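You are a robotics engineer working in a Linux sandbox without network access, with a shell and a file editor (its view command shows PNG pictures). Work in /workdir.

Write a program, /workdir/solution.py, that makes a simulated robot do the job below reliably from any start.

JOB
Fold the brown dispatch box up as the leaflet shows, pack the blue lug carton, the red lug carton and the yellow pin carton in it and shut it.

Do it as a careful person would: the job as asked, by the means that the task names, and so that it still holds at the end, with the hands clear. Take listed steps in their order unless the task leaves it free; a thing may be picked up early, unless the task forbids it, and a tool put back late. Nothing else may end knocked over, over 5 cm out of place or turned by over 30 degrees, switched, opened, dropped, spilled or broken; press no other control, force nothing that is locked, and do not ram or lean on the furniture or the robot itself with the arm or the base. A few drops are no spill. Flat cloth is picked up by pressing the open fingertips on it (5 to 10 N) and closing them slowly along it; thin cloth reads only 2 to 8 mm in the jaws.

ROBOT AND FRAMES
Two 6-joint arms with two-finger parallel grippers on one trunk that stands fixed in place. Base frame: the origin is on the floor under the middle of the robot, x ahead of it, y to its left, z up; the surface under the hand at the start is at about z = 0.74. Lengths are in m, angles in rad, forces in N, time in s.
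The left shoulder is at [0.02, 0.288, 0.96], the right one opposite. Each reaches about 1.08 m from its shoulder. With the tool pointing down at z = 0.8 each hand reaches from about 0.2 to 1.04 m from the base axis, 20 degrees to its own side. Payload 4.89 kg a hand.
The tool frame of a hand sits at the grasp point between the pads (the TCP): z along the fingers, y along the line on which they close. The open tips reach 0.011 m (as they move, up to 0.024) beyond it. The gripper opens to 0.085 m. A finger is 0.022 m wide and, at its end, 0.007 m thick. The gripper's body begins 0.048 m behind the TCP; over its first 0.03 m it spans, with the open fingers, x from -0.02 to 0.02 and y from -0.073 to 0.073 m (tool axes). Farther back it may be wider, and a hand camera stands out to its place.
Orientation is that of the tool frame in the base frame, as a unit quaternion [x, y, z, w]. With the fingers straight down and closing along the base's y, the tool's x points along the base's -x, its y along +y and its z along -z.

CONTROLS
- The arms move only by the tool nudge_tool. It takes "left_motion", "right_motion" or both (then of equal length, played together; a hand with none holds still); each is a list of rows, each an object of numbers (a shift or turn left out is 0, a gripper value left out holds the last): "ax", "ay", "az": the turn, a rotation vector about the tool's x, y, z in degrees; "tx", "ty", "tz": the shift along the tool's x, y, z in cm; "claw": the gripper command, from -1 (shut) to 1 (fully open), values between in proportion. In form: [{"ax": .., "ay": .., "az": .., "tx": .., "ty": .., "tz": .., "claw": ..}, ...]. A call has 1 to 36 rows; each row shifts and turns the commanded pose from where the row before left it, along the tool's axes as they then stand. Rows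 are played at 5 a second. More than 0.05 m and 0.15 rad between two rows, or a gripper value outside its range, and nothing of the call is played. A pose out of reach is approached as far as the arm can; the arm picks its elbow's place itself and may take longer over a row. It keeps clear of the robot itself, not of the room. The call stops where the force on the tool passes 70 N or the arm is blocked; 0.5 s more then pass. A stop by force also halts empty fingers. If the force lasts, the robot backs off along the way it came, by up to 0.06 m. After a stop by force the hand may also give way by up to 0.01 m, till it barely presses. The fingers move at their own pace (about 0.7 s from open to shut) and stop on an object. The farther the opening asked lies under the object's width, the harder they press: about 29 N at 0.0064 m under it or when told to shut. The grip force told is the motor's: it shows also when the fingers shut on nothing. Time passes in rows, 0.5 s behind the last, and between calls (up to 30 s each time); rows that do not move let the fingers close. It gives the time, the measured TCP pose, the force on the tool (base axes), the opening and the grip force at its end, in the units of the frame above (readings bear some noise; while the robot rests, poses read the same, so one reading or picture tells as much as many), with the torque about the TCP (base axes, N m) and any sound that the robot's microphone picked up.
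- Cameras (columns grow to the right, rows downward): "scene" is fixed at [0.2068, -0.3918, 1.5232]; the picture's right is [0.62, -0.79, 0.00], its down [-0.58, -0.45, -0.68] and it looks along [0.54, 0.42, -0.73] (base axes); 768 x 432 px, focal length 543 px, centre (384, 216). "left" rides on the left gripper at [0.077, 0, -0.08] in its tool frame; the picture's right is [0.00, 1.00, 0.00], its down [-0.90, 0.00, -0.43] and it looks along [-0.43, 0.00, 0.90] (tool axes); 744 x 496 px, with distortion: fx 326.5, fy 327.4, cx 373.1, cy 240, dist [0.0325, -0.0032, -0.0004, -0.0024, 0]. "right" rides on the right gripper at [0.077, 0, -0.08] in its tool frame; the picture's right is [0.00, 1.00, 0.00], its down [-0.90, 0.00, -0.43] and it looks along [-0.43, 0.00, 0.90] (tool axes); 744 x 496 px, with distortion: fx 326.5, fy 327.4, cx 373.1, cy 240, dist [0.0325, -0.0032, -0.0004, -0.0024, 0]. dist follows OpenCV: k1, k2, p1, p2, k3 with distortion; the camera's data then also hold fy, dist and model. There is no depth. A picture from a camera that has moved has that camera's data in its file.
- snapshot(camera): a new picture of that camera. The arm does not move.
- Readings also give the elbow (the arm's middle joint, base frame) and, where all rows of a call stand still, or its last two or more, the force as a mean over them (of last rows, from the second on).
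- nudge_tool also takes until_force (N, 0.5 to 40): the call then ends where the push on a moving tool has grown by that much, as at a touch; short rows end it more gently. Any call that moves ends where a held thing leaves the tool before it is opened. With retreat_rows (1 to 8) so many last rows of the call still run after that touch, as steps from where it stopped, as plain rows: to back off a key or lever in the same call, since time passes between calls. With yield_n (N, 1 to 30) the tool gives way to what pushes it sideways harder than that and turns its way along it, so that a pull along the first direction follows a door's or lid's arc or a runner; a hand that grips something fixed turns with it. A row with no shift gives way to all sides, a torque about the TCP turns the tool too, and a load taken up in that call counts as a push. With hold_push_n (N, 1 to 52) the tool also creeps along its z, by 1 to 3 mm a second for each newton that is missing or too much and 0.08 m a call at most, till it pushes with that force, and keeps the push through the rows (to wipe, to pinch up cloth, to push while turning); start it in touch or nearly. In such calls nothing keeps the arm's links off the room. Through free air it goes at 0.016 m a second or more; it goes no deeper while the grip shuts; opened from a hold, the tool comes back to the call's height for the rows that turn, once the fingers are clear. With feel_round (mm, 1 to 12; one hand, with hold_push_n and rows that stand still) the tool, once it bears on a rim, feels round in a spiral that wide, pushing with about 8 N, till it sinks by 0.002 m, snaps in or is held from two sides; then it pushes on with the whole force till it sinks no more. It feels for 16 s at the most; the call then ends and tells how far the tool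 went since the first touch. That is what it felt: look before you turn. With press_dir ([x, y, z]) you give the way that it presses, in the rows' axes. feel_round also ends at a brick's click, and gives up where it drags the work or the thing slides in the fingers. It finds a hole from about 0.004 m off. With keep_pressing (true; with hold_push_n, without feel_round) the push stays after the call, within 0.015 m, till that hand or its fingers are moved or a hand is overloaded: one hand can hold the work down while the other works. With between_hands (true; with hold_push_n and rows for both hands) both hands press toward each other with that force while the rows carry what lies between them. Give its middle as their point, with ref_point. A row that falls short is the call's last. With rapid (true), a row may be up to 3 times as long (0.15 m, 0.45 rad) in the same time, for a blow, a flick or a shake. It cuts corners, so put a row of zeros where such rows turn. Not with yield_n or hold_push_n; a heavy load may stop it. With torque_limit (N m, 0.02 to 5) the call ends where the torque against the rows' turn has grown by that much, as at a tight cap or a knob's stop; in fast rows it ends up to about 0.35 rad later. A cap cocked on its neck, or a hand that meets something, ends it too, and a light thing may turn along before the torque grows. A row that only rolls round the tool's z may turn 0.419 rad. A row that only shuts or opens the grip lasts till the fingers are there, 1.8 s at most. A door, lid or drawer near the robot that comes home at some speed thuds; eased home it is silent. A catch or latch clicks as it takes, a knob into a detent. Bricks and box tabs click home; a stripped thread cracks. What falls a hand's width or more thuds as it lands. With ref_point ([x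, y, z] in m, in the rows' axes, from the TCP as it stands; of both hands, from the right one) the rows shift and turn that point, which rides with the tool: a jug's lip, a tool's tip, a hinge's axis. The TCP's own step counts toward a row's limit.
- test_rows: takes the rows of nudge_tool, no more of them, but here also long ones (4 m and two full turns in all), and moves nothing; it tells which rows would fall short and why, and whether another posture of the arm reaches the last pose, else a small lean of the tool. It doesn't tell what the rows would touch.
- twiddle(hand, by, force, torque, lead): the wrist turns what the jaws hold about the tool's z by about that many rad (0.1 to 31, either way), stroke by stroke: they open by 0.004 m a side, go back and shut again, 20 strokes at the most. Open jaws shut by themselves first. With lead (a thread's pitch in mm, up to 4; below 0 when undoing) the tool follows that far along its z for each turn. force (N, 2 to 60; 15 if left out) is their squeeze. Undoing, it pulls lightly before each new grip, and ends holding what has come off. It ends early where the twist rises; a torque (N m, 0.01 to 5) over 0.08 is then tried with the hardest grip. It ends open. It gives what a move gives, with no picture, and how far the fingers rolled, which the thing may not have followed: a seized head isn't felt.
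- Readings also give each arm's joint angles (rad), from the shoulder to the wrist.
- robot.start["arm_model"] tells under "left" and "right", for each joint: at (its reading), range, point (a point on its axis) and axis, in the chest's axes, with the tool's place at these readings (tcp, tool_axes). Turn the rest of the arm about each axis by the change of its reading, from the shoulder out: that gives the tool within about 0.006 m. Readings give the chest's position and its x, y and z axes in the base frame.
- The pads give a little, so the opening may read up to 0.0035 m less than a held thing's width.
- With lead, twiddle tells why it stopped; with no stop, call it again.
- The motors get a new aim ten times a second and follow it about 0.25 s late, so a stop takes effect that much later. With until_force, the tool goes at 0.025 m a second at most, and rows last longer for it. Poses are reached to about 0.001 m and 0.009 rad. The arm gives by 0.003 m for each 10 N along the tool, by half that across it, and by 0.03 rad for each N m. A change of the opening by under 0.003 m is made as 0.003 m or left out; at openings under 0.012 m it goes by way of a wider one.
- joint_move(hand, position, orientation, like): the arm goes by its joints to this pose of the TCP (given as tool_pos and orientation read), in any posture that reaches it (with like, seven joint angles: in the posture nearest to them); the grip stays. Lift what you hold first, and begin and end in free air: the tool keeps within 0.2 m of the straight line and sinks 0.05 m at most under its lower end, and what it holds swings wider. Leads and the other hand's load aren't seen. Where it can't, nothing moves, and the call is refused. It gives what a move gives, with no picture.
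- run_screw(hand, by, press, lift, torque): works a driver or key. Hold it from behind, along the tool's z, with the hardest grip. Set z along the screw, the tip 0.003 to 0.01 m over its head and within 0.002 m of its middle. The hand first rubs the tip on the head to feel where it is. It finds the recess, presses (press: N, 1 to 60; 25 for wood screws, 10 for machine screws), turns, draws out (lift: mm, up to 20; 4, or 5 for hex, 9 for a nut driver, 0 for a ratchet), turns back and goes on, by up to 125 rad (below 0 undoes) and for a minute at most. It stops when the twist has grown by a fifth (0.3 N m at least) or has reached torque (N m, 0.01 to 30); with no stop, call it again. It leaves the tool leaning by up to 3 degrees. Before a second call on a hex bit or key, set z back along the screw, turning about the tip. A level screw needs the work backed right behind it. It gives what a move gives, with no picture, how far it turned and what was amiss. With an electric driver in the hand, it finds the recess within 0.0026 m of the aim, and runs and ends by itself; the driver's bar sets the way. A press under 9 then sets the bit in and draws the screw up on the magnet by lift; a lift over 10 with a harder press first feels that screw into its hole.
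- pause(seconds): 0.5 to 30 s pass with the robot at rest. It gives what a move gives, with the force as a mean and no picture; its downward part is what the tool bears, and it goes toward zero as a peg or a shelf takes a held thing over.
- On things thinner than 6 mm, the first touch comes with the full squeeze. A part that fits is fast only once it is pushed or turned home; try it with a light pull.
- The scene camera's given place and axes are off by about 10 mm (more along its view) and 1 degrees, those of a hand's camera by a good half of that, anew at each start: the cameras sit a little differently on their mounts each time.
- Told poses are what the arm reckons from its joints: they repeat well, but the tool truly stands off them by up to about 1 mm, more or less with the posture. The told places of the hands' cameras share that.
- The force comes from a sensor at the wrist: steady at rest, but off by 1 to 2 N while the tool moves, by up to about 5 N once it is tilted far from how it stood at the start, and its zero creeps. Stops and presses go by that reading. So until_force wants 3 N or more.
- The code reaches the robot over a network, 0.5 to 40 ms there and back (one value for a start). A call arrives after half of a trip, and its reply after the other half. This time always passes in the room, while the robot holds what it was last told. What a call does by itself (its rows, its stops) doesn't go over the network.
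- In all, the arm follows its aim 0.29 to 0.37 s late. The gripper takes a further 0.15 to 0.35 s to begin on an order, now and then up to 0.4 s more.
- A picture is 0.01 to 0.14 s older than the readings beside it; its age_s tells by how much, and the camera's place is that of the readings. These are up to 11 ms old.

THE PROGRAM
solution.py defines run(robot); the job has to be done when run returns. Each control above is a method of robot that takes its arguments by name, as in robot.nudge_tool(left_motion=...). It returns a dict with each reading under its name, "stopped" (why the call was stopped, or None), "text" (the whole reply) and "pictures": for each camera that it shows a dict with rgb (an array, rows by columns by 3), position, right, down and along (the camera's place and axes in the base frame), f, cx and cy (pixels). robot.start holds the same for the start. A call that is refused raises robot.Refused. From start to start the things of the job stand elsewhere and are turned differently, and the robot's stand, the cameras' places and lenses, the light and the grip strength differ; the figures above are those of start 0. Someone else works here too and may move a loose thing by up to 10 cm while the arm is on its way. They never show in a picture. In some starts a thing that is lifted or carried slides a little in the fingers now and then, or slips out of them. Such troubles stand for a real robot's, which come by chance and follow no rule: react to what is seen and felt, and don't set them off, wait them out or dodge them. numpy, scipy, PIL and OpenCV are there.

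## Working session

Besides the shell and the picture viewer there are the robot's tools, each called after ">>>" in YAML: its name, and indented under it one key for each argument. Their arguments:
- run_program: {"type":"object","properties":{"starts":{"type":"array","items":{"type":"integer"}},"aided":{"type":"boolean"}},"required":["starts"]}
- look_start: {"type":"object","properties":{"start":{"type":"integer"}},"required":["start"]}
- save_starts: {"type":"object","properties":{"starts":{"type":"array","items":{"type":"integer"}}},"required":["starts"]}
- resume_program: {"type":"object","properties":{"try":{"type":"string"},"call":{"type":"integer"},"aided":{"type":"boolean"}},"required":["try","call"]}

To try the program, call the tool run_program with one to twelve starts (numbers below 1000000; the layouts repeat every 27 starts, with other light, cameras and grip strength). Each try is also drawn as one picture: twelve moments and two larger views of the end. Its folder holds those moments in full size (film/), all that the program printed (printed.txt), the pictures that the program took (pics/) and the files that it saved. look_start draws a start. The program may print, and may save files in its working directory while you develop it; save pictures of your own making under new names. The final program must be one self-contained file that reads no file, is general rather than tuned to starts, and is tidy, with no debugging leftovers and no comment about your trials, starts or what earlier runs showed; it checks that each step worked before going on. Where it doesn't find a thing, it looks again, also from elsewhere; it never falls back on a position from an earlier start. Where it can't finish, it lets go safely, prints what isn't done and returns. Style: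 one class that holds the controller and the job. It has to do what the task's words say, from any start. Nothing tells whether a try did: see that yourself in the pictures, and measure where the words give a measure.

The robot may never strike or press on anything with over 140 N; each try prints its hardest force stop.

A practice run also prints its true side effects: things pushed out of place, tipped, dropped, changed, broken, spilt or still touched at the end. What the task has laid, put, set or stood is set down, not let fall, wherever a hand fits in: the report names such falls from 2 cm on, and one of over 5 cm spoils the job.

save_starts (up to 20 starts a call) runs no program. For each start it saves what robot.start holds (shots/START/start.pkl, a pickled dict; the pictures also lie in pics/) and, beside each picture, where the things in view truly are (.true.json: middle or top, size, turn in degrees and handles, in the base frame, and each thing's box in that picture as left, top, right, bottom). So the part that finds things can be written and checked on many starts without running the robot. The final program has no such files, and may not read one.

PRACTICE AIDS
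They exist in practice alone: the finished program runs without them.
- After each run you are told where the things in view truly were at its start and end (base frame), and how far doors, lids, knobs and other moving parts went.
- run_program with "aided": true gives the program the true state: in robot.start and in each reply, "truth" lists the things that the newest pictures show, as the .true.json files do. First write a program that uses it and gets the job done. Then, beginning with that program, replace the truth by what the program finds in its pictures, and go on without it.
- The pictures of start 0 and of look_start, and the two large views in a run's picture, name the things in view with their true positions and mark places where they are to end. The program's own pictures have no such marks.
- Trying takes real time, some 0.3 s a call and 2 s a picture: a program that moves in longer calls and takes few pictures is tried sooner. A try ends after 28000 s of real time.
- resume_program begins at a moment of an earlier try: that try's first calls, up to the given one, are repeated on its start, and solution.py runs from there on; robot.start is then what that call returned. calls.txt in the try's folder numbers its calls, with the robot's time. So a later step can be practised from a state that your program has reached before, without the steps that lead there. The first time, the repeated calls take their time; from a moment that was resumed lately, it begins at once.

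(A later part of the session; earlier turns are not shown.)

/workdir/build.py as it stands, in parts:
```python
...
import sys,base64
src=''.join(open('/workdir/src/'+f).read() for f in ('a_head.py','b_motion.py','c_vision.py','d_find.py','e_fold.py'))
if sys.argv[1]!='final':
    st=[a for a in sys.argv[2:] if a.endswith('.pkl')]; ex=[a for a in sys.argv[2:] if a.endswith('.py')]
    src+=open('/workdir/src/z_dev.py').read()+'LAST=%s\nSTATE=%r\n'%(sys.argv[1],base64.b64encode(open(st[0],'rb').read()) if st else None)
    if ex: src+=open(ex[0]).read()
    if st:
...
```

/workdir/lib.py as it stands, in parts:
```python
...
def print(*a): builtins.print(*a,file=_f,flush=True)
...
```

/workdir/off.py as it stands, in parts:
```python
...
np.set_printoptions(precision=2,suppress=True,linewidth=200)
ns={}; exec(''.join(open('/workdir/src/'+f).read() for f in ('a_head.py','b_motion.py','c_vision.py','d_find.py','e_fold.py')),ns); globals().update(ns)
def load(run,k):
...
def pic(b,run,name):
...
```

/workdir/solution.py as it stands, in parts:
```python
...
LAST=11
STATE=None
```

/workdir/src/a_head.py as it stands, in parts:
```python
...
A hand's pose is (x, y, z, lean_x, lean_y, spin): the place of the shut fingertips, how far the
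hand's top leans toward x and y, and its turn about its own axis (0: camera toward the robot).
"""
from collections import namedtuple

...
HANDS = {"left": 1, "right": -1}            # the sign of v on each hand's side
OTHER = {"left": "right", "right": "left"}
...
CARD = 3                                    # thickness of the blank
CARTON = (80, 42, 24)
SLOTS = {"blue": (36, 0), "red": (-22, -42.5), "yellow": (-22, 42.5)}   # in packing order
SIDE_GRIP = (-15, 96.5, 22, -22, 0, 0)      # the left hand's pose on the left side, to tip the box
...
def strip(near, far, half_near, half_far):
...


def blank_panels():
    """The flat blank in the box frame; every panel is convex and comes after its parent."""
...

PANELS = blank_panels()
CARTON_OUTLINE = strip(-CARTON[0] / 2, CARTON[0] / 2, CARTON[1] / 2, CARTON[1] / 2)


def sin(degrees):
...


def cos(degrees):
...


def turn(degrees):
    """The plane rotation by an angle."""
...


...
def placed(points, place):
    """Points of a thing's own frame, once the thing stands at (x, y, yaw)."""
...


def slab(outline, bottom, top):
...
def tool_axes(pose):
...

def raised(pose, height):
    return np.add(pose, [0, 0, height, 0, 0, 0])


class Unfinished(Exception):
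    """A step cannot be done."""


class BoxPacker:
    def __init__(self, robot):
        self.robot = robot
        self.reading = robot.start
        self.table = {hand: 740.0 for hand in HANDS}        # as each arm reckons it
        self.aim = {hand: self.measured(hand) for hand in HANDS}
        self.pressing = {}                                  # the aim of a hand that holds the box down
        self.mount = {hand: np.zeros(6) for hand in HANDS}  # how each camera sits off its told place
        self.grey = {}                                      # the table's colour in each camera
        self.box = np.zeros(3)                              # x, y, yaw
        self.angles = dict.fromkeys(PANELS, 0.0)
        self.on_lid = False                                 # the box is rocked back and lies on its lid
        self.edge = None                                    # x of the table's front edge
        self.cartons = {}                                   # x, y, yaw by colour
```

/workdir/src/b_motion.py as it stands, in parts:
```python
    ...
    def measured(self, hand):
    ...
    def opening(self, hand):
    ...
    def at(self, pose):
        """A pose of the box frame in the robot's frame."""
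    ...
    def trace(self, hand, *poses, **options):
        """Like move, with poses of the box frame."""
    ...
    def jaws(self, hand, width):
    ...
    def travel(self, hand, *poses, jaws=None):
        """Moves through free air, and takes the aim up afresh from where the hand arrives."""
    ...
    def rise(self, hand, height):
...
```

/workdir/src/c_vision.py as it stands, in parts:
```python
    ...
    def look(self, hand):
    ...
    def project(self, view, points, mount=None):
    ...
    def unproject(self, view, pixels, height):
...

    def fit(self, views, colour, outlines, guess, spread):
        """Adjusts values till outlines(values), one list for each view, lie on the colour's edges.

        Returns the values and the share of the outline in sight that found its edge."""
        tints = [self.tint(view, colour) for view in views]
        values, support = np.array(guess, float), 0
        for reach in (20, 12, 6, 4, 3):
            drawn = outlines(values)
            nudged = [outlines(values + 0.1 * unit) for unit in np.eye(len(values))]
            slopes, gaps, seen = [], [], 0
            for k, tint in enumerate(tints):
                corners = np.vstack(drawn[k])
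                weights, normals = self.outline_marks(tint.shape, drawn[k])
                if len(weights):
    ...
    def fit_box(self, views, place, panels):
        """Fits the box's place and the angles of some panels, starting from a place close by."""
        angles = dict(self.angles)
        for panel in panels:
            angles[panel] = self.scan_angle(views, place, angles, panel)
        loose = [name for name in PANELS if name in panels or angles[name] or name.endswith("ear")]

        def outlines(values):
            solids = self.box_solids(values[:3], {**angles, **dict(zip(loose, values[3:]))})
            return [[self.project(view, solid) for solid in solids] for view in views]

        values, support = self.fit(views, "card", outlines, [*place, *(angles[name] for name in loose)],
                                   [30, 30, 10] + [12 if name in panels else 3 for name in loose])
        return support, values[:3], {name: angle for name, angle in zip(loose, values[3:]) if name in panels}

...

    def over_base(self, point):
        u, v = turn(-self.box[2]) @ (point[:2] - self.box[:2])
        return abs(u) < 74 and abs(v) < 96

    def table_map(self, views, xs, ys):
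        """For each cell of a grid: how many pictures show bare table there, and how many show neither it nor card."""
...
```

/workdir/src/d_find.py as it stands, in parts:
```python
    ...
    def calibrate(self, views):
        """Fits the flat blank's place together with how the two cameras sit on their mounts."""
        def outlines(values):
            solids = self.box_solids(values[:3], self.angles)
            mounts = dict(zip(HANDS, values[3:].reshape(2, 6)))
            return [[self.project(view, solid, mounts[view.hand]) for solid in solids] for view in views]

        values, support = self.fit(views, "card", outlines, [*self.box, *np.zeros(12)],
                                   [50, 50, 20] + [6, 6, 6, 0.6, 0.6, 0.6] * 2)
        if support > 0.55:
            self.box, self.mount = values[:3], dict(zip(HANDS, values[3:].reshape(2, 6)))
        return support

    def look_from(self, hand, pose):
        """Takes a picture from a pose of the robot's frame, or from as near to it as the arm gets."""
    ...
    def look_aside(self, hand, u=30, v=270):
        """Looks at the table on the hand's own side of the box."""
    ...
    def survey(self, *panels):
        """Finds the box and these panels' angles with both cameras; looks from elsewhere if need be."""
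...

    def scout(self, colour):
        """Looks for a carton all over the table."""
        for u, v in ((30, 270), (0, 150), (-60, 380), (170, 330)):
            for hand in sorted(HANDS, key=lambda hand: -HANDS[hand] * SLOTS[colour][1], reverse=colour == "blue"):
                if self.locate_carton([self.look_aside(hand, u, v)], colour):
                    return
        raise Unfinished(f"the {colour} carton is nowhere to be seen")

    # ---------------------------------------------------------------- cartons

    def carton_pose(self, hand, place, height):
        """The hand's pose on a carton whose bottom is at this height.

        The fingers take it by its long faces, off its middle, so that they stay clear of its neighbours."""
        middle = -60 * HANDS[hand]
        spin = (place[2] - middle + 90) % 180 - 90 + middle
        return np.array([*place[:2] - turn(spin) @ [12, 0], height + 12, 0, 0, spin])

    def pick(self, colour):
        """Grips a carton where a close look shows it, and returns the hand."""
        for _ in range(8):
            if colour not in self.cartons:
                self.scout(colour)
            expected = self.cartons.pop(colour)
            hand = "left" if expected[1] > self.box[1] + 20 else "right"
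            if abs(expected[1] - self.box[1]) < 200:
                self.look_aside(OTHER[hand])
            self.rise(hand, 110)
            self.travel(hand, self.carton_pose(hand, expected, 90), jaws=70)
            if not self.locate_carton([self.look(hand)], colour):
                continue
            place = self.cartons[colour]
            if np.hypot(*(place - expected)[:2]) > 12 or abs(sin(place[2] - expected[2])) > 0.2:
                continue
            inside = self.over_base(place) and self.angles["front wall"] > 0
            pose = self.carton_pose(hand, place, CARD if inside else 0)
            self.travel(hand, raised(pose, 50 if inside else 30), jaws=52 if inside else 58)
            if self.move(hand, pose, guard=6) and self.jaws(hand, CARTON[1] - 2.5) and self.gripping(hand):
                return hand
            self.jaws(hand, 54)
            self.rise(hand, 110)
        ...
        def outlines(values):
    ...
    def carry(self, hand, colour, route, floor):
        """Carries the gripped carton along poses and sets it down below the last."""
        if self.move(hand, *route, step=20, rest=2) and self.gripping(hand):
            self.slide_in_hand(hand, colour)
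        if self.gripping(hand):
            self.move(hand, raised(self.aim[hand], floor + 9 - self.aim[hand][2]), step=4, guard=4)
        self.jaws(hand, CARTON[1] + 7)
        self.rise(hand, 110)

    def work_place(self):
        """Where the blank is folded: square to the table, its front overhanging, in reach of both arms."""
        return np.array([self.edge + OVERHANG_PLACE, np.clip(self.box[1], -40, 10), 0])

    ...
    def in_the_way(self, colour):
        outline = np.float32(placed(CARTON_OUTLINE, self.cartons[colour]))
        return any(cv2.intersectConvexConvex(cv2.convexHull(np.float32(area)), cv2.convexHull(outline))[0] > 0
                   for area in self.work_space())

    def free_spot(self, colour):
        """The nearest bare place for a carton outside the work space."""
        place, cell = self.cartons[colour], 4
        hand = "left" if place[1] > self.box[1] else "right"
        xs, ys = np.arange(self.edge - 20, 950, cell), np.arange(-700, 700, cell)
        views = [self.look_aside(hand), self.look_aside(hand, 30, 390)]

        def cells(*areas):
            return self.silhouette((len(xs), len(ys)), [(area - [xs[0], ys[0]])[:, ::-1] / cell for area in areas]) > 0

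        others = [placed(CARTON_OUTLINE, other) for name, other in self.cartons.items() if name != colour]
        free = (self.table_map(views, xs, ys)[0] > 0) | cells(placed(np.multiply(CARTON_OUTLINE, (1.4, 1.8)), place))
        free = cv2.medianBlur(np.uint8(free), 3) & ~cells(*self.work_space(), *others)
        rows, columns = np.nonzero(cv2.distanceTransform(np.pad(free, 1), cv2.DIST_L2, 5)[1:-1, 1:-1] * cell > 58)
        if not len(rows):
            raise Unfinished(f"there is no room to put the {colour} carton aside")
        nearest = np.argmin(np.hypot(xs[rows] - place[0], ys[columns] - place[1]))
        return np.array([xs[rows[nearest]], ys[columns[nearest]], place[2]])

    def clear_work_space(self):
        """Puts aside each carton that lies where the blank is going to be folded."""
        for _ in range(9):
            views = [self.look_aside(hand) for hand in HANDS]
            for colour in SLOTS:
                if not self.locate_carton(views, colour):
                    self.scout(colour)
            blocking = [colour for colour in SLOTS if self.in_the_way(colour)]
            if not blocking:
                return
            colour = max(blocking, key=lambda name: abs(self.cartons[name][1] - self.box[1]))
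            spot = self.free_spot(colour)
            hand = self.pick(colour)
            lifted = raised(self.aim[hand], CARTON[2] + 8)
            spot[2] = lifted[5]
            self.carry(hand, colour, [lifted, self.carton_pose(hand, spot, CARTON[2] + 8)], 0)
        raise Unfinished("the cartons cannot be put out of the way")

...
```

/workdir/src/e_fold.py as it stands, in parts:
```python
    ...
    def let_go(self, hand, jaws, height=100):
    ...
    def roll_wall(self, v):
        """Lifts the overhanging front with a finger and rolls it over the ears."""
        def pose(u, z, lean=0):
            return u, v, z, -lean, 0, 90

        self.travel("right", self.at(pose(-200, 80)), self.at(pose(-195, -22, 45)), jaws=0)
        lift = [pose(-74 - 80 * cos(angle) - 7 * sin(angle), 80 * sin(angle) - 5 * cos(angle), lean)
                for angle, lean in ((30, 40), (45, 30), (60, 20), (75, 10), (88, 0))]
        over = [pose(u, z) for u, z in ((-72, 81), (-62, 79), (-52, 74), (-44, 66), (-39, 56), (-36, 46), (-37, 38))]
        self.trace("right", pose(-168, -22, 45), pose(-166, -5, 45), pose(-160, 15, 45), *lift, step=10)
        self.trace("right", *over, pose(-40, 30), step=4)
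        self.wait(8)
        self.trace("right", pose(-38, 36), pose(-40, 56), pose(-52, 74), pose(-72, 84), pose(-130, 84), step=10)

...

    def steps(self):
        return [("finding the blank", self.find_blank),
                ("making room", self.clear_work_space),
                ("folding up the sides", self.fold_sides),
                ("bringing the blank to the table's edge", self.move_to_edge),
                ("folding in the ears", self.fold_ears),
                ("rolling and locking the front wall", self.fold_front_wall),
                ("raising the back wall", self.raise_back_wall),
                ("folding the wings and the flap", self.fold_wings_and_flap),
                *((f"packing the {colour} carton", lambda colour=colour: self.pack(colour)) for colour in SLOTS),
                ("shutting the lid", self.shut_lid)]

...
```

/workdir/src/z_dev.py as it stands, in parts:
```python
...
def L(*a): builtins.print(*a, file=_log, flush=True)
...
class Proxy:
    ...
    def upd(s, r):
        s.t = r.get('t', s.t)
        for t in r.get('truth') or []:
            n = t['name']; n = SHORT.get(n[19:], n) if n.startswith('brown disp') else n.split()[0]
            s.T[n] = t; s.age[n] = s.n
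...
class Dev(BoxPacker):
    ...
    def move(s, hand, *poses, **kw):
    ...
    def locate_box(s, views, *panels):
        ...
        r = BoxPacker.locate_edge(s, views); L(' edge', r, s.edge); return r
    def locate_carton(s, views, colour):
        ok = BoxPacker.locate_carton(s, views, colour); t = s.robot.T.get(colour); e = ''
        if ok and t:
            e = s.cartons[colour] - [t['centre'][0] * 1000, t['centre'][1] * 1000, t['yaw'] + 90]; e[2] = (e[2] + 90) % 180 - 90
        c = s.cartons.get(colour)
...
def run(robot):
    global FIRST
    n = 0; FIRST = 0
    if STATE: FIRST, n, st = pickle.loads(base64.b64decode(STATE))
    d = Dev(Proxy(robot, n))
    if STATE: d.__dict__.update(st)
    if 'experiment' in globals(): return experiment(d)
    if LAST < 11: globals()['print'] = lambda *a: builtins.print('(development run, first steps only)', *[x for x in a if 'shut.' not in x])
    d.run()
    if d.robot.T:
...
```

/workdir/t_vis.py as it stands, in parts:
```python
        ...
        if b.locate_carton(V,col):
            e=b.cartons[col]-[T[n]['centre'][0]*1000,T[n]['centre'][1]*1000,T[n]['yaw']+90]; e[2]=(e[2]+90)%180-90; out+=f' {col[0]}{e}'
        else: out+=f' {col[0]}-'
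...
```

```bash
cd /workdir && W=220 ./lg 036_start20 | sed -n '/STEP 5/,$p' | head -50; python3 - <<'EOF'
import pickle
s=pickle.load(open('shots/0/start.pkl','rb'))
import json; print(json.dumps(s['arm_model']['right'])[:1500])
EOF
```

```text
STEP 5 rolling and locking the front wall call 215 t 477.6
  m 216 l hold_down ok p [15.1 28.1 99.8] e [ 0.1  0.1 -0.2 -0.1  0.1  0.1] F [ 0.5 -0.6  0.4] oF -0.4 w 0.0 25 LBE=90 LFE=89 LS=90 RBE=90 RFE=89 RS=91
  m 217 l hold_down ok p [14.9 28.4 11. ] e [-0.1  0.4  0.   0.1 -0.1 -0.1] F [ 0.2 -0.2  0. ] oF -0.5 w 0.0 25 LBE=90 LFE=89 LS=90 RBE=90 RFE=89 RS=91
  m 218 l hold_down ok p [14.9 28.2  6.7] e [-0.1  0.2  2.   0.1 -0.1 -0.1] F [-0.5  0.2  5.8] oF -0.8 w 0.0 21 LBE=90 LFE=89 LS=90 RBE=90 RFE=89 RS=91
  m 219 l hold_down ok p [14.9 28.2  6.3] e [ 0.2  0.1  7.8  0.2 -0.2 -0.1] F [-4.8  1.8 20.2] oF -0.7 w 0.0 21 LBE=90 LFE=89 LS=90 RBE=90 RFE=89 RS=91
  m 220 l hold_down ok p [15.  28.2  6.3] e [ 2.4 -0.8 10.2 -0.2 -0.  -0.3] F [-1.7  1.9 23.8] oF -0.6 w 0.0 21 LBE=90 LFE=89 LS=90 RBE=90 RFE=89 RS=91
 box 221 1 True [0.96] [585.7 -36.8  -0.2]  err [-0.3  1.2 -0.2] {} | LBE=90 LFE=89 LS=90 RBE=90 RFE=89 RS=91
  m 222 r roll_wall ok p [-196.2  -22.8  -19.6] e [-1.2 -0.8  2.4  1.3  0.1 -0.1] F [0.4 0.3 0.9] oF 23.7 w 0.0 24 LBE=90 LFE=89 LS=90 RBE=90 RFE=89 RS=91
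    >> 223 ["right hand out of reach, approached as far as the arm can: row 1 (row 1: the arm would meet the robot's body; short by 0"]
  m 223 r roll_wall STOP p [-195.5  -23.3  -19.3] e [0. 0. 0. 0. 0. 0.] F [0.4 0.  0.4] oF 23.9 w 0.0 25 LBE=90 LFE=89 LS=90 RBE=90 RFE=89 RS=91
  m 225 r roll_wall ok p [-39.5 -21.7  28.6] e [ 0.5  0.3 -1.4  0.2 -0.3  0.3] F [ 0.2 -1.1 -0.1] oF 20.6 w 0.0 24 LBE=90 LFE=89 LS=90 RBE=90 RFE=89 RS=91
  m 227 r roll_wall ok p [-129.4  -22.4   82.7] e [ 0.6 -0.4 -1.3  0.  -0.3  0.3] F [-0.2 -0.2 -0.1] oF 20.7 w 0.0 26 LBE=90 LFE=89 LS=90 RBE=90 RFE=89 RS=91
  m 228 r crimp_wall ok p [-111.3  -22.6   80.5] e [-0.2 -0.5 -0.8  0.1 -0.3  0.3] F [0.1 0.4 0.7] oF 20.6 w 85.1 0 LBE=90 LFE=89 LS=90 RBE=90 RFE=89 RS=91
  m 229 r crimp_wall ok p [-85.8 -21.9  44.9] e [ 0.3  0.1 -0.4  0.1 -0.3  0.3] F [ 1.2 -0.2  1.2] oF 20.8 w 85.1 0 LBE=90 LFE=89 LS=90 RBE=90 RFE=89 RS=91
  m 230 r crimp_wall ok p [-40.1 -22.3  55.2] e [ 0.3 -0.3 -0.4  0.   0.1 -0.3] F [1.3 0.1 0.3] oF 20.9 w 85.1 0 LBE=90 LFE=89 LS=90 RBE=90 RFE=89 RS=91
  m 231 r crimp_wall ok p [-47.1 -22.1  52.6] e [ 0.8 -0.1 -0.3  0.   0.1 -0.3] F [1.7 0.4 0.4] oF 20.6 w 71.9 0 LBE=90 LFE=89 LS=90 RBE=90 RFE=89 RS=91
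  m 232 r crimp_wall ok p [-52.1 -22.   48.7] e [ 1.1  0.  -0.4 -0.3  0.2 -0.4] F [0.8 0.6 0.7] oF 20.7 w 60.1 0 LBE=90 LFE=89 LS=90 RBE=90 RFE=89 RS=91
  m 233 r crimp_wall ok p [-53.4 -22.4  42.5] e [ 1.  -0.4 -0.6 -0.2  0.  -0.4] F [0.4 0.6 0.5] oF 21.2 w 51.9 0 LBE=90 LFE=89 LS=90 RBE=90 RFE=89 RS=91
  m 234 r crimp_wall ok p [-53.4 -22.3  35.7] e [ 0.4 -0.3  0.2 -0.1 -0.1 -0.3] F [0.5 0.1 0.6] oF 20.8 w 47.3 0 LBE=90 LFE=89 LS=90 RBE=90 RFE=89 RS=91
  m 235 r crimp_wall ok p [-53.1 -22.6  27.3] e [ 1.1 -0.6 -0.5 -0.3 -0.1 -0.3] F [-0.5 -0.3  0.2] oF 20.9 w 43.1 0 LBE=90 LFE=89 LS=90 RBE=90 RFE=89 RS=91
  m 236 r crimp_wall ok p [-56.  -22.2  20. ] e [ 1.1 -0.2 -0.3 -0.4  0.  -0.2] F [-0.3 -0.4  1. ] oF 20.8 w 36.1 0 LBE=90 LFE=89 LS=90 RBE=90 RFE=89 RS=91
  m 237 r crimp_wall ok p [-60.5 -22.2  15.9] e [ 0.6 -0.2  0.1 -0.1  0.  -0.2] F [ 0.6 -0.6  0.2] oF 20.9 w 27.9 0 LBE=90 LFE=89 LS=90 RBE=90 RFE=89 RS=91
  m 238 r crimp_wall ok p [-64.2 -22.4  14.1] e [ 0.8 -0.4 -0.1 -0.3 -0.2 -0.2] F [-0.7 -0.5 -0.1] oF 20.8 w 20.0 0 LBE=90 LFE=89 LS=90 RBE=90 RFE=89 RS=91
  m 239 r crimp_wall ok p [-67.4 -21.9  14.1] e [ 0.6  0.1 -0.2 -0.3 -0.2 -0.2] F [ 0.4 -0.2  0.3] oF 21.1 w 14.1 0 LBE=90 LFE=89 LS=90 RBE=90 RFE=89 RS=91
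  m 240 r crimp_wall ok p [-70.1 -21.6  14.7] e [ 0.9  0.4  0.5 -0.3 -0.2 -0.2] F [-0.2 -1.1 -0.1] oF 20.9 w 8.4 0 LBE=90 LFE=89 LS=90 RBE=90 RFE=89 RS=91
  m 241 r crimp_wall ok p [-70.3 -21.7  13.6] e [ 0.7  0.3 -0.6 -0.3 -0.2 -0.2] F [-0.6 -1.3  0.5] oF 20.8 w 26.4 0 LBE=90 LFE=89 LS=90 RBE=90 RFE=89 RS=91
  m 242 r crimp_wall ok p [-63.  -22.1   6.9] e [ 0.5 -0.1 -0.1 -0.3 -0.2 -0.2] F [-0.8 -0.2 -0.4] oF 20.7 w 26.4 0 LBE=90 LFE=89 LS=90 RBE=90 RFE=89 RS=91
  m 243 r crimp_wall ok p [-67.9 -22.1   6.8] e [ 1.1 -0.1 -0.5 -0.3 -0.2 -0.2] F [-0.2 -1.3 -0.7] oF 21.1 w 0.0 23 LBE=90 LFE=89 LS=90 RBE=90 RFE=89 RS=91
  m 244 r crimp_wall ok p [-68.  -22.1   7. ] e [ 1.  -0.1 -0.3 -0.4 -0.2 -0.2] F [-0.5 -1.4 -0.6] oF 21.2 w 26.0 0 LBE=90 LFE=89 LS=90 RBE=90 RFE=89 RS=91
  m 245 r crimp_wall ok p [-62.3 -22.3   6.1] e [ 1.2 -0.4 -0.9 -0.2 -0.1 -0.2] F [-0.9 -1.3  0.1] oF 20.9 w 26.0 0 LBE=90 LFE=89 LS=90 RBE=90 RFE=89 RS=91
  m 246 r crimp_wall ok p [-68.3 -21.8   6.6] e [ 0.7  0.2 -0.7 -0.2 -0.1 -0.2] F [0.6 0.1 0. ] oF 21.0 w 0.0 25 LBE=90 LFE=89 LS=90 RBE=90 RFE=89 RS=91
  m 247 r crimp_wall ok p [-68.4 -21.8   6.8] e [ 0.6  0.2 -0.5 -0.4 -0.1 -0.2] F [0.4 0.2 0.4] oF 21.0 w 26.0 0 LBE=90 LFE=89 LS=90 RBE=90 RFE=89 RS=91
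  m 248 r crimp_wall ok p [-62.7 -22.1   7.1] e [ 0.8 -0.2  0.1 -0.2 -0.1 -0.2] F [-0.5 -0.6 -0.5] oF 20.9 w 26.0 0 LBE=90 LFE=89 LS=90 RBE=90 RFE=89 RS=91
  m 249 r crimp_wall ok p [-67.6 -21.9   7. ] e [ 1.4  0.1 -0.3 -0.4 -0.1 -0.2] F [-0.1 -0.4 -0.8] oF 20.9 w 0.0 25 LBE=90 LFE=89 LS=90 RBE=90 RFE=89 RS=91
  m 250 r crimp_wall ok p [-67.9 -21.9   7.3] e [ 1.1  0.1  0.  -0.4 -0.1 -0.2] F [-0.1 -0.1 -0.7] oF 21.1 w 29.9 0 LBE=90 LFE=89 LS=90 RBE=90 RFE=89 RS=91
  m 251 r crimp_wall ok p [-68.5 -22.4  99.7] e [ 0.5 -0.4 -0.3 -0.4 -0.1 -0.2] F [-0.9  0.  -0.8] oF 21.1 w 29.9 0 LBE=90 LFE=89 LS=90 RBE=90 RFE=89 RS=91
  m 252 l perch ok p [ 12.4  29.1 109.9] e [-0.2  0.2 -0.1  0.1 -0.1 -0.1] F [ 0.9 -0.7 -0.4] oF -0.5 w 0.0 26 LBE=90 LFE=89 LS=90 RBE=90 RFE=89 RS=91
  m 253 l perch ok p [ 20.5 109.9 185.4] e [ 0.5 -0.1  0.4  0.   0.1 -0.4] F [ 0.2 -1.  -0.3] oF -0.5 w 0.0 25 LBE=90 LFE=89 LS=90 RBE=90 RFE=89 RS=91
  m 254 r perch ok p [-68.  -22.4 109. ] e [ 1.  -0.4 -1.  -0.4 -0.1 -0.2] F [-0.4 -0.4 -1.4] oF -0.3 w 29.9 0 LBE=90 LFE=89 LS=90 RBE=90 RFE=89 RS=91
  m 255 r perch ok p [  21.  -110.8  184.6] e [ 1.  -0.8 -0.4 -0.2  0.  -0.2] F [-0.4 -0.4 -0.8] oF -0.3 w 0.0 25 LBE=90 LFE=89 LS=90 RBE=90 RFE=89 RS=91
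 box 257 2 True [0.85] [592.8 -36.6   0.6]  err [-0.2  1.4 -0.4] {'FW': 0, 'WT': 58} | LBE=90 LFE=89 LS=90 RBE=90 RFE=89 RS=91
  m 258 l hold_down ok p [14.9 27.9 99.5] e [-0.1 -0.1 -0.5  0.1 -0.   0.2] F [ 0.8 -0.4 -0.3] oF -0.2 w 0.0 25 LBE=90 LFE=89 LS=90 RBE=90 RFE=89 RS=91
  m 259 l hold_down ok p [14.9 28.  11.7] e [-0.1 -0.   0.7  0.1 -0.   0.2] F [ 0.8 -0.8  0. ] oF -0.8 w 0.0 25 LBE=90 LFE=89 LS=90 RBE=90 RFE=89 RS=91
  m 260 l hold_down ok p [14.8 28.   6.6] e [-0.2 -0.   1.9  0.1 -0.   0.2] F [ 0.1 -0.1  3.7] oF -0.7 w 0.0 21 LBE=90 LFE=89 LS=90 RBE=90 RFE=89 RS=91
  m 261 l hold_down ok p [14.9 28.   6.3] e [ 0.2 -0.3  7.8  0.  -0.1  0.2] F [-1.2 -0.2 15.4] oF -0.6 w 0.0 22 LBE=90 LFE=89 LS=90 RBE=90 RFE=89 RS=91
  m 262 l hold_down ok p [14.9 28.   6.1] e [ 1.  -0.6 12.   0.  -0.1  0.2] F [-4.8  1.4 27.8] oF -0.4 w 0.0 21 LBE=90 LFE=89 LS=90 RBE=90 RFE=89 RS=91
 box 263 1 True [0.87] [593.  -36.5   0.6]  err [-0.   1.5 -0.4] {} | LBE=90 LFE=89 LS=90 RBE=90 RFE=89 RS=91
    >> 264 ["right hand out of reach, approached as far as the arm can: row 15 (row 15: the arm would meet the robot's body; short by"]
  m 264 r roll_wall STOP p [-197.2  -21.7  -18.7] e [0. 0. 0. 0. 0. 0.] F [0.9 0.5 1.5] oF 27.6 w 0.0 25 LBE=90 LFE=89 LS=90 RBE=90 RFE=89 RS=91
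UNFINISHED the right hand cannot get to its place
{"at": [-0.2323, 0.20961, 0.0, 1.76208, 1.97065, 1.56975, -0.23248], "range": [[-2.96706, 2.96706], [-1.65806, 1.95477], [0.0, 0.0], [0.03491, 2.86234], [-1.15192, 4.76475], [-2.96706, 2.96706], [-3.05433, 3.05433]], "point": [[0.06, -0.42, 0.0], [0.0918, -0.2857, 0.0], [0.0918, -0.2857, 0.0], [0.1477, -0.4335, 0.4157], [0.4989, -0.5166, 0.2627], [0.5281, -0.393, 0.2627], [0.6254, -0.4159, 0.1626]], "axis": [[0.0, 0.0, 1.0], [0.2302, 0.9732, 0.0], [0.0, 0.0, 0.0], [0.2302, 0.9732, 0.0], [-0.2302, -0.9732, 0.0], [-0.9732, 0.2302, 0.001], [-0.0008, 0.0013, -1.0]], "slides": [false, false, false, false, false, false, false], "tcp": [0.6253, -0.4157, 0.0205], "tool_axes": [[-1.0, -0.0003, 0.0008], [-0.0003, 1.0, 0.0013], [-0.0008, 0.0013, -1.0]]}
```

```bash
cd /workdir && cp -r src src_036 && python3 - <<'EOF'
import re
def sub(f,a,b,n=1):
    s=open(f).read(); assert s.count(a)>=1,(f,a); assert n!=1 or s.count(a)==1,(f,a,s.count(a)); open(f,'w').write(s.replace(a,b))
def between(f,a,b,new):
    s=open(f).read(); i=s.index(a); j=s.index(b,i) if b else len(s); open(f,'w').write(s[:i]+new+s[j:])
H,M,V,D,E,Z=['src/'+x for x in ('a_head.py','b_motion.py','c_vision.py','d_find.py','e_fold.py','z_dev.py')]
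sub(H,'''hand's top leans toward x and y, and its turn about its own axis (0: camera toward the robot).
''','''hand's top leans toward x and y, and its turn about its own axis (0: camera toward the robot).
A carton's pose is told likewise, for its middle; with no spin it lies along x.
''')
sub(H,'''CARTON = (80, 42, 24)
''','''CARTON = np.array([80, 42, 24])
LABEL = np.array([71.3, 35.2])              # the white label on a carton's top
''')
sub(H,'''PANELS = blank_panels()
CARTON_OUTLINE = strip(-CARTON[0] / 2, CARTON[0] / 2, CARTON[1] / 2, CARTON[1] / 2)
''','''PANELS = blank_panels()
''')
sub(H,'''def raised(pose, height):
    return np.add(pose, [0, 0, height, 0, 0, 0])
''','''def raised(pose, height):
    return np.add(pose, [0, 0, height, 0, 0, 0])


def carton_corners(pose, size=CARTON):
    """The corners of a carton or, given a size with no height, of a patch on its top."""
    outline = strip(-size[0] / 2, size[0] / 2, size[1] / 2, size[1] / 2)
    return slab(outline, -CARTON[2] / 2, sum(size[2:]) - CARTON[2] / 2) @ tool_axes(pose).T + pose[:3]


def lying(point, floor, spin):
    """The pose of a carton that lies flat with its bottom at this height."""
    return np.array([*point[:2], floor + CARTON[2] / 2, 0, 0, spin])
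''')
sub(H,'''        self.cartons = {}                                   # x, y, yaw by colour''','''        self.cartons = {}                                   # poses by colour''')
sub(V,'''    def fit(self, views, colour, outlines, guess, spread):
        """Adjusts values till outlines(values), one list for each view, lie on the colour's edges.

        Returns the values and the share of the outline in sight that found its edge."""
        tints = [self.tint(view, colour) for view in views]
''','''    def fit(self, tints, outlines, guess, spread):
        """Adjusts values till outlines(values), one list for each picture, lie where its tint ends.

        Returns the values and the share of the outline in sight that found its edge."""
''')
sub(V,'''        values, support = self.fit(views, "card", outlines, [*place, *(angles[name] for name in loose)],
''','''        values, support = self.fit([self.tint(view, "card") for view in views], outlines,
                                   [*place, *(angles[name] for name in loose)],
''')
sub(D,'''self.fit(views, "card", outlines, [*self.box, *np.zeros(12)],''','''self.fit([self.tint(view, "card") for view in views], outlines, [*self.box, *np.zeros(12)],''')
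between(V,'    def locate_carton(','    def over_base(','''    def fit_carton(self, view, tint, size, guess, flat):
        """Fits a carton's outline, or its label's, to a picture. Returns the support and the pose."""
        return self.fit([tint if len(size) == 3 else -tint], lambda pose: [[self.project(view, carton_corners(pose, size))]],
                        guess, [20, 20, 0.1, 0.1, 0.1, 20] if flat else [20, 20, 20, 25, 25, 20])[::-1]

    def carton_patches(self, view, tint):
        """The patches of a carton's size in a picture, or labels that they enclose, as (size, contour)."""
        mask = np.uint8((tint > 0.5) & (view.shares.argmax(2) != 1))
        mask = cv2.morphologyEx(mask, cv2.MORPH_CLOSE, np.ones((5, 5), np.uint8))
        for contour in cv2.findContours(mask, cv2.RETR_LIST, cv2.CHAIN_APPROX_SIMPLE)[0]:
            size = LABEL if cv2.contourArea(contour, oriented=True) > 0 else CARTON
            hull = cv2.convexHull(contour)[:, 0]
            sides = sorted(cv2.minAreaRect(np.float32(self.unproject(view, hull, CARTON[2])))[1])
            if 0.7 * size[1] < sides[0] < 2 * size[1] and 0.5 * size[0] < sides[1] < 1.6 * size[0]:
                yield size, hull

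    def locate_carton(self, views, colour):
        """Updates a carton's pose, trying first whether it lies flat. Tells whether it was seen."""
        for flat in (True, False):
            found = [(0.75, None)]
            for view in views:
                tint = self.tint(view, colour)
                for size, hull in self.carton_patches(view, tint):
                    height = CARTON[2] / (len(size) - 1) + (0 if flat else 20)
                    middle, _, yaw = cv2.minAreaRect(np.float32(self.unproject(view, hull, height)))
                    floor = CARD * self.over_base(middle) if flat else 20
                    for spin in (yaw, yaw + 90):
                        for pitch in (0,) if flat else (0, -35, 35):
                            guess = lying(middle, floor, spin) + [0, 0, 0, pitch * cos(spin), pitch * sin(spin), 0]
                            found.append(self.fit_carton(view, tint, size, guess, flat))
            pose = max(found, key=lambda result: result[0])[1]
            if pose is not None:
                self.cartons[colour] = pose
                return True
        return False

''')
between(D,'    def scout(','    def work_place(','''    def scout(self, colour):
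        """Looks for a carton all over the table."""
        for u, v in ((30, 270), (0, 150), (-60, 380), (170, 330)):
            if any(self.locate_carton([self.look_aside(hand, u, v)], colour) for hand in HANDS):
                return
        raise Unfinished(f"the {colour} carton is nowhere to be seen")

    # ---------------------------------------------------------------- cartons

    @staticmethod
    def grip_on(hand, carton):
        """The hand's pose on a carton: on its long faces, off its middle, to stay clear of its neighbours."""
        middle = -60 * HANDS[hand]
        pose = np.array([*carton[:5], (carton[5] - middle + 90) % 180 - 90 + middle])
        pose[:3] += 12 * tool_axes(pose)[:, 0]
        return pose

    def gripping(self, hand):
        return self.reading[hand + "_grip_force"] > 6 and self.opening(hand) > 15

    def pick(self, colour):
        """Grips a carton where a close look shows it, and returns the hand."""
        for _ in range(8):
            if colour not in self.cartons:
                self.scout(colour)
            expected = self.cartons.pop(colour)
            hand = "left" if expected[1] > self.box[1] + 20 else "right"
            if abs(expected[1] - self.box[1]) < 200:
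                self.look_aside(OTHER[hand])
            self.rise(hand, 110)
            self.travel(hand, self.grip_on(hand, lying(expected, 90, expected[5])), jaws=70)
            if not self.locate_carton([self.look(hand)], colour):
                continue
            carton = self.cartons[colour]
            if np.hypot(*(carton - expected)[:2]) > 12 or abs(sin(carton[5] - expected[5])) > 0.2:
                continue
            del self.cartons[colour]
            pose, inside = self.grip_on(hand, carton), self.over_base(carton)
            self.travel(hand, raised(pose, 50 if inside else 30), jaws=52 if inside else 58)
            if self.move(hand, pose, guard=6) and self.jaws(hand, CARTON[1] - 2.5) and self.gripping(hand):
                return hand
            self.let_go(hand, 54, 110)
        raise Unfinished(f"the {colour} carton cannot be gripped")

    def slide_in_hand(self, hand, colour):
        """How far the hand is off its right pose on the carton that it holds."""
        view, pose = self.look(hand), self.measured(hand)
        tint, along = self.tint(view, colour), np.append(tool_axes(pose)[:, 0], [0, 0, 0])
        support, carton = max((self.fit_carton(view, tint, LABEL, pose - ahead * along, False) for ahead in (12, 0, 24)),
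                              key=lambda result: result[0])
        slide = pose - self.grip_on(hand, carton)
        return slide * (support > 0.75 and np.abs(slide).max() > 4)

    def carry(self, hand, colour, *route):
        """Takes the gripped carton through poses, making up for a slide. Tells whether it is still held."""
        slide = self.slide_in_hand(hand, colour)
        self.move(hand, *(self.grip_on(hand, carton) + slide for carton in route), rest=2)
        return self.gripping(hand)

    def lift(self, hand, floor):
        """Lifts the gripped carton till its bottom is at this height. Tells whether it is still held."""
        self.move(hand, raised(self.aim[hand], max(12, floor + CARTON[2] / 2 - self.aim[hand][2])), step=20)
        return self.gripping(hand)

    def set_down(self, hand):
        """Lowers the gripped carton till it touches and lets go of it. Tells whether it was held till then."""
        if self.gripping(hand):
            self.move(hand, raised(self.aim[hand], -self.aim[hand][2]), step=4, guard=4)
        held = self.gripping(hand)
        self.let_go(hand, CARTON[1] + 7, 110)
        return held

''')
sub(D,'''        outline = np.float32(placed(CARTON_OUTLINE, self.cartons[colour]))
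''','''        outline = np.float32(carton_corners(self.cartons[colour])[:, :2])
''')
sub(D,'''        others = [placed(CARTON_OUTLINE, other) for name, other in self.cartons.items() if name != colour]
        free = (self.table_map(views, xs, ys)[0] > 0) | cells(placed(np.multiply(CARTON_OUTLINE, (1.4, 1.8)), place))
''','''        others = [carton_corners(other)[:, :2] for name, other in self.cartons.items() if name != colour]
        free = (self.table_map(views, xs, ys)[0] > 0) | cells(carton_corners(place, CARTON + 33)[:, :2])
''')
sub(D,'''        return np.array([xs[rows[nearest]], ys[columns[nearest]], place[2]])''','''        return xs[rows[nearest]], ys[columns[nearest]]''')
between(D,'''            lifted = raised(self.aim[hand], CARTON[2] + 8)''',None,'''            if self.lift(hand, 32):
                self.carry(hand, colour, lying(spot, 32, self.aim[hand][5]))
            self.set_down(hand)
        raise Unfinished("the cartons cannot be put out of the way")

    def slot(self, colour, floor, v=None):
        """A carton's pose over its place in the box, or as far to the side of it as v says."""
        return self.at(lying(SLOTS[colour] if v is None else (SLOTS[colour][0], v), floor, 90))

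    def packed(self, views, colour):
        """Whether a carton lies flat in the box, clear of where the wings and the flap come in."""
        self.cartons.pop(colour, None)
        if not self.locate_carton(views, colour):
            hand = "left" if SLOTS[colour][1] > 0 else "right"
            self.look_aside(OTHER[hand])
            if not self.locate_carton([self.look_from(hand, self.grip_on(hand, self.slot(colour, 100)))], colour):
                return False
        corners = carton_corners(self.cartons[colour])
        inside = np.abs((corners[:, :2] - self.box[:2]) @ turn(self.box[2]) - [5, 0]) < [57, 86]
        return (inside.all() and corners[:, 2].max() < CARD + CARTON[2] + 7
                and np.hypot(*(self.cartons[colour] - self.slot(colour, CARD))[:2]) < 8)

    def put_in(self, colour):
        """Brings a carton over a side wall to its place. Tells whether it was set down, not dropped."""
        hand = self.pick(colour)
        gate = 165 * HANDS[hand]
        if self.over_base(self.aim[hand]):
            held = self.lift(hand, 55)
        else:
            held = self.lift(hand, 32) and self.carry(hand, colour, self.slot(colour, 32, gate))
            held = held and self.locate_box([self.look(OTHER[hand])])
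            held = held and self.carry(hand, colour, self.slot(colour, 55, gate), self.slot(colour, 55))
        if held:
            self.carry(hand, colour, self.slot(colour, 53))
        return self.set_down(hand)

    def pack(self):
        """Lays the cartons in the box in turn; one that has slipped, or lies amiss, is taken up again."""
        laid = set()
        for _ in range(12):
            views = self.survey("back wall")
            laid = {colour for colour in SLOTS if colour in laid and self.packed(views, colour)}
            colour = next((colour for colour in SLOTS if colour not in laid), None)
            if colour is None:
                return
            self.locate_carton(views, colour)
            if self.put_in(colour):
                laid.add(colour)
        raise Unfinished(f"the {colour} carton does not come to lie in the box")
''')
sub(E,'''                *((f"packing the {colour} carton", lambda colour=colour: self.pack(colour)) for colour in SLOTS),
''','''                ("packing the cartons", self.pack),
''')
between(E,'''        self.travel("right", self.at(pose(-200, 80))''','''        self.trace("right", *over, pose(-40, 30), step=4)''','''        self.travel("right", self.at(pose(-192, 80)), self.at(pose(-190, -22, 33)), jaws=0)
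        lift = [pose(-74 - 80 * cos(angle) - 7 * sin(angle), 80 * sin(angle) - 5 * cos(angle), lean)
                for angle, lean in ((30, 33), (45, 28), (60, 20), (75, 10), (88, 0))]
        over = [pose(u, z) for u, z in ((-72, 81), (-62, 79), (-52, 74), (-44, 66), (-39, 56), (-36, 46), (-37, 38))]
        if not self.trace("right", pose(-169, -22, 33), pose(-166, -5, 33), pose(-160, 15, 33), *lift, step=10):
            raise Unfinished("the right hand cannot get under the blank's front")
''')
sub(E,'''            if self.gripping(hand):
                self.move(hand, raised(self.aim[hand], 9 - self.aim[hand][2]), step=4, guard=4)
''','''            if self.gripping(hand):
                self.set_down(hand)
''')
sub(Z,'''n.startswith('brown disp') else n.split()[0]''','''n.startswith('brown disp') else n.split()[0] if n.endswith('carton') else n''')
between(Z,'    def locate_carton(','    def steps(','''    def fit_carton(s, *a):
        r = BoxPacker.fit_carton(s, *a); s.fits = getattr(s, 'fits', []) + [(round(float(r[0]), 2), 'L' if len(a[2]) == 2 else 'O', a[4])]; return r
    def locate_carton(s, views, colour):
        s.fits = []; ok = BoxPacker.locate_carton(s, views, colour); t = s.robot.T.get(colour); e = ''
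        if ok and t:
            e = s.cartons[colour][[0, 1, 2, 5]] - [t['centre'][0] * 1000, t['centre'][1] * 1000, t['centre'][2] * 1000 - 740, t['yaw'] + 90]; e[3] = (e[3] + 90) % 180 - 90
        c = s.cartons.get(colour) if ok else None
        L(' carton', s.robot.n, colour, ok, c, 'uv', '' if c is None else (c[:2] - s.box[:2]) @ turn(s.box[2]), 'err', e, t and (t['centre'][2], t['tilt']), sorted(s.fits)[-2:]); return ok
    def slide_in_hand(s, hand, colour):
        s.fits = []; r = BoxPacker.slide_in_hand(s, hand, colour); t = s.robot.T.get(colour); p = s.measured(hand)
        L(' inhand', s.robot.n, colour, r, max(s.fits)[0], t and ('true', (np.array(t['centre'][:2]) * 1000 - p[:2]) @ turn(p[5]) - [12, 0], round(float(p[2] - (t['centre'][2] * 1000 - 740)), 1), t['tilt'])); return r
''')
sub(Z,"if LAST < 11:","if LAST < 9:")
sub(Z,"    if STATE: d.__dict__.update(st)\n","    if STATE:\n        d.__dict__.update(st); d.cartons = {k: c if len(c) == 6 else lying(c, 0, c[2]) for k, c in d.cartons.items()}\n")
EOF
cat > t1.py <<'EOF'
from off import *
for run,k,n in (('036_start10',9,'437_right'),('036_start10',9,'439_left'),('036_start10',9,'440_right'),('036_start3',10,'456_left'),('036_start3',10,'458_left'),('036_start3',10,'459_right')):
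    b=load(run,k); view=pic(b,run,n); b.cartons={}
    for c in SLOTS:
        t0=time.time(); ok=b.locate_carton([view],c); print(n,c,ok,b.cartons.get(c),ok and (b.cartons[c][:2]-b.box[:2])@turn(b.box[2]),round(time.time()-t0,2))
EOF
python3 t1.py; sed -i 's/e=b.cartons\[col\]-/e=b.cartons[col][[0,1,5]]-/' t_vis.py; python3 t_vis.py | sed 's/.*edge//' | head -30
```

```text
437_right blue True [736.52  16.95  14.99   0.01   0.01  89.92] [36.71 -0.23] 0.02
437_right red True [678.22 -25.8   14.99   0.     0.01  90.36] [-21.77 -42.74] 0.01
437_right yellow False None False 0.0
439_left blue True [736.62  17.8   15.     0.    -0.    89.91] [36.81  0.63] 0.02
439_left red True [678.11 -25.08  15.    -0.     0.    90.11] [-21.87 -42.02] 0.01
439_left yellow False None False 0.0
440_right blue True [736.82  16.66  15.     0.     0.01  89.92] [37.   -0.52] 0.02
440_right red True [678.41 -26.    15.    -0.     0.    90.25] [-21.58 -42.94] 0.02
440_right yellow False None False 0.0
456_left blue True [683.59 -34.67  14.99   0.    -0.    90.03] [34.57  0.56] 0.02
456_left red True [625.15 -73.5   15.    -0.     0.    90.1 ] [-23.78 -38.41] 0.01
456_left yellow True [626.82   7.64  14.99  -0.    -0.01  90.06] [-22.29  42.74] 0.02
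458_left blue True [683.5  -34.15  15.     0.    -0.    90.13] [34.49  1.07] 0.01
458_left red True [624.98 -73.52  15.    -0.     0.    89.99] [-23.95 -38.42] 0.01
458_left yellow True [626.73   7.67  15.    -0.    -0.    90.1 ] [-22.38  42.78] 0.01
459_right blue True [684.04 -35.27  15.     0.     0.    89.92] [35.02 -0.04] 0.01
459_right red True [625.55 -77.66  15.    -0.    -0.    90.  ] [-23.37 -42.56] 0.01
459_right yellow True [627.34   7.69  15.    -0.    -0.    90.04] [-21.77  42.8 ] 0.01
 545  b[ 2.  -4.4  0.7] r[12.1 -2.4  0.1] y[-2.8 -0.  -1.8] t 0.2 0.1 0.1 0.1
 527  b[-1.6  2.  -0.3] r[-0.3  0.8 -0.6] y[-2.   6.2  0.5] t 0.2 0.1 0.1 0.1
 494  b[ 1.4  5.8 -0.2] r[-8.8  6.9  0.7] y[-4.   2.7  0.3] t 0.2 0.1 0.1 0.1
 547  b[ 2.4  1.9 -1. ] r[  3.8 -14.1  -1. ] y[-1.4 -7.   0.1] t 0.2 0.1 0.1 0.1
 499  b[2.8 1.3 0.2] r[ 5.3  2.1 -1.2] y[3.9 3.4 0.2] t 0.2 0.1 0.1 0.1
 440  b[-7.4 -0.6 -0.9] r[-7.  -2.  -0.5] y[ 2.5  5.6 -0.3] t 0.2 0.1 0.1 0.1
 500  b[-3.1  4.9  0.7] r[-0.1 -5.  -0.1] y[ 1.3 -8.4 -0.8] t 0.2 0.1 0.1 0.1
 442  b[-5.2 -0.1  0.1] r[-6.2 -0.3  0.3] y[-3.5 -1.4 -0.8] t 0.2 0.1 0.1 0.1
 500  b[ 2.5 -4.5 -0.1] r[ 1.3 -4.5 -1.4] y[-4.6 -7.7 -1.1] t 0.2 0.1 0.1 0.1
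 489  b[-3.4 -0.6 -0.1] r[-3.  -0.9 -0.1] y[-5.   0.7  0.4] t 0.2 0.1 0.1 0.1
 600  b[  4.9 -12.    0.4] r[3.1 3.6 1.3] y[-4.5 -0.2  0.8] t 0.2 0.1 0.1 0.1
 542  b[-6.6  4.4 -0.6] r[-5.1  2.4 -0.9] y[-3.3  0.7  0.8] t 0.2 0.1 0.1 0.1
 490  b[-1.9 -5.1  0.3] r[ 0.6 -4.1  0.3] y[-3.1  3.3  0.3] t 0.2 0.1 0.1 0.1
 499  b[2.6 0.3 0.4] r[3.1 1.3 0. ] y[ 3.4 -1.6  0.1] t 0.2 0.1 0.1 0.1
 493  b[-1.9  1.5 -0.1] r[1.8 1.8 0.2] y[-10.2   3.1   0.9] t 0.2 0.1 0.1 0.1
 445  b[1.9 6.5 0.6] r[ 5.8  6.1 -1.3] y[-3.7  3.4  0.7] t 0.2 0.1 0.1 0.1
 445  b[-5.4  3.4 -0.3] r[ 7.4 -0.5  0.4] y[1.6 8.8 0.1] t 0.2 0.1 0.1 0.1
 593  b[-6.1  0.5 -0.1] r[-5.2  1.  -0.3] y[-0.4  1.2 -1.1] t 0.2 0.1 0.1 0.1
 496  b[-3.3 -1.7 -0.8] r[-2.1 -2.1 -0.1] y[-0.6  3.8 -0.8] t 0.2 0.1 0.1 0.1
 541  b[-4.5  2.4 -0.5] r[ -0.1 -18.5  -0.6] y[ -4.6 -15.9  -0. ] t 0.2 0.1 0.1 0.1
 439  b[-1.4  2.6 -1.1] r[ 3.   2.4 -1.2] y[-4.1  9.   0.5] t 0.2 0.1 0.1 0.0
 494  b[  3.  -12.5  -0.6] r[  6.  -11.9  -0.1] y[ 4.3 -1.3  0.1] t 0.2 0.1 0.1 0.1
 451  b- r[-0.7 -9.6 -1.1] y[-2.7  2.3 -0.2] t 0.2 0.1 0.1 0.1
 500  b[ 3.6  1.4 -0.5] r[ 5.9  0.1 -0. ] y[-12.6  -1.1   0.4] t 0.2 0.1 0.1 0.1
 497  b[1.2 1.3 0. ] r[ 2.4  1.8 -0.4] y[3.6 6.2 0.6] t 0.2 0.1 0.1 0.1
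 511  b[ 0.8 -2.7 -0.2] r[ 0.5 -4.  -0.5] y[ 6.2 -1.3  0.5] t 0.2 0.1 0.1 0.1
 454  b[-3.3  3.7  0. ] r[-0.2  2.8 -0.1] y[ 3.4 -1.4 -0.8] t 0.2 0.1 0.1 0.1
```

```bash
cd /workdir && cat > ed.py <<'EOF'
def sub(f,a,b,n=1):
    s=open(f).read(); assert s.count(a)>=1,(f,a); assert n!=1 or s.count(a)==1,(f,a,s.count(a)); open(f,'w').write(s.replace(a,b))
def between(f,a,b,new):
    s=open(f).read(); i=s.index(a); j=s.index(b,i) if b else len(s); open(f,'w').write(s[:i]+new+s[j:])
H,M,V,D,E,Z=['/workdir/src/'+x for x in ('a_head.py','b_motion.py','c_vision.py','d_find.py','e_fold.py','z_dev.py')]
EOF
python3 - <<'EOF'
from ed import *
between(V,'    def carton_patches(','    def over_base(','''    def carton_guesses(self, view, tint, size, flat):
        """Rough poses for the patches of colour in a picture, or the labels in them, that are about this size."""
        mask = np.uint8((tint > 0.5) & (view.shares.argmax(2) != 1))
        mask = cv2.morphologyEx(mask, cv2.MORPH_CLOSE, np.ones((5, 5), np.uint8))
        height = (CARTON[2] if size is LABEL else CARTON[2] / 2) + (0 if flat else 20)
        for contour in cv2.findContours(mask, cv2.RETR_LIST, cv2.CHAIN_APPROX_SIMPLE)[0]:
            enclosed = cv2.contourArea(contour, oriented=True) > 0
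            patch = self.unproject(view, cv2.convexHull(contour)[:, 0], height)
            middle, sides, yaw = cv2.minAreaRect(np.float32(patch))
            if enclosed == (size is LABEL) and 0.7 < min(sides) / size[1] < 2 and 0.5 < max(sides) / size[0] < 1.6:
                for spin in (yaw, yaw + 90):
                    for pitch in (0,) if flat else (0, -35, 35):
                        yield (lying(middle, CARD * self.over_base(middle) if flat else 20, spin)
                               + [0, 0, 0, pitch * cos(spin), pitch * sin(spin), 0])

    def locate_carton(self, views, colour):
        """Updates a carton's pose, trying first whether it lies flat. Tells whether it was seen."""
        tints = [self.tint(view, colour) for view in views]
        for size, flat in ((LABEL, True), (CARTON, True), (LABEL, False), (CARTON, False)):
            support, pose = max((self.fit_carton(view, tint, size, guess, flat) for view, tint in zip(views, tints)
                                 for guess in self.carton_guesses(view, tint, size, flat)),
                                key=lambda result: result[0], default=(0, None))
            if support > 0.75:
                self.cartons[colour] = pose
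                return True
        return False

''')
sub(V,'''        return self.fit([tint if len(size) == 3 else -tint], lambda pose: [[self.project(view, carton_corners(pose, size))]],
                        guess, [20, 20, 0.1, 0.1, 0.1, 20] if flat else [20, 20, 20, 25, 25, 20])[::-1]''','''        def outlines(pose):
            return [[self.project(view, carton_corners(pose, size))]]

        spread = [20, 20, 0.1, 0.1, 0.1, 20] if flat else [20, 20, 20, 25, 25, 20]
        return self.fit([-tint if size is LABEL else tint], outlines, guess, spread)[::-1]''')
EOF
python3 t1.py | grep -v False; python3 t_vis.py | sed 's/.*edge//' | grep -c -- '[bry]-'; python3 build.py 9 runs/036_start3/state8.pkl
```

```text
437_right blue True [736.52  16.95  14.99   0.01   0.01  89.92] [36.71 -0.23] 0.01
437_right red True [678.22 -25.8   14.99   0.     0.01  90.36] [-21.77 -42.74] 0.01
439_left blue True [736.62  17.8   15.     0.    -0.    89.91] [36.81  0.63] 0.01
439_left red True [678.11 -25.08  15.    -0.     0.    90.11] [-21.87 -42.02] 0.01
440_right blue True [736.82  16.66  15.     0.     0.01  89.92] [37.   -0.52] 0.01
440_right red True [678.41 -26.    15.    -0.     0.    90.25] [-21.58 -42.94] 0.01
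456_left blue True [683.59 -34.67  14.99   0.    -0.    90.03] [34.57  0.56] 0.01
456_left red True [625.15 -73.5   15.    -0.     0.    90.1 ] [-23.78 -38.41] 0.01
456_left yellow True [626.82   7.64  14.99  -0.    -0.01  90.06] [-22.29  42.74] 0.01
458_left blue True [683.5  -34.15  15.     0.    -0.    90.13] [34.49  1.07] 0.01
458_left red True [624.98 -73.52  15.    -0.     0.    89.99] [-23.95 -38.42] 0.01
458_left yellow True [626.73   7.67  15.    -0.    -0.    90.1 ] [-22.38  42.78] 0.01
459_right blue True [684.04 -35.27  15.     0.     0.    89.92] [35.02 -0.04] 0.01
459_right red True [625.55 -77.66  15.    -0.    -0.    90.  ] [-23.37 -42.56] 0.01
459_right yellow True [627.34   7.69  15.    -0.    -0.    90.04] [-21.77  42.8 ] 0.01
1
resume at step,call (8, 348)
1169 lines
```

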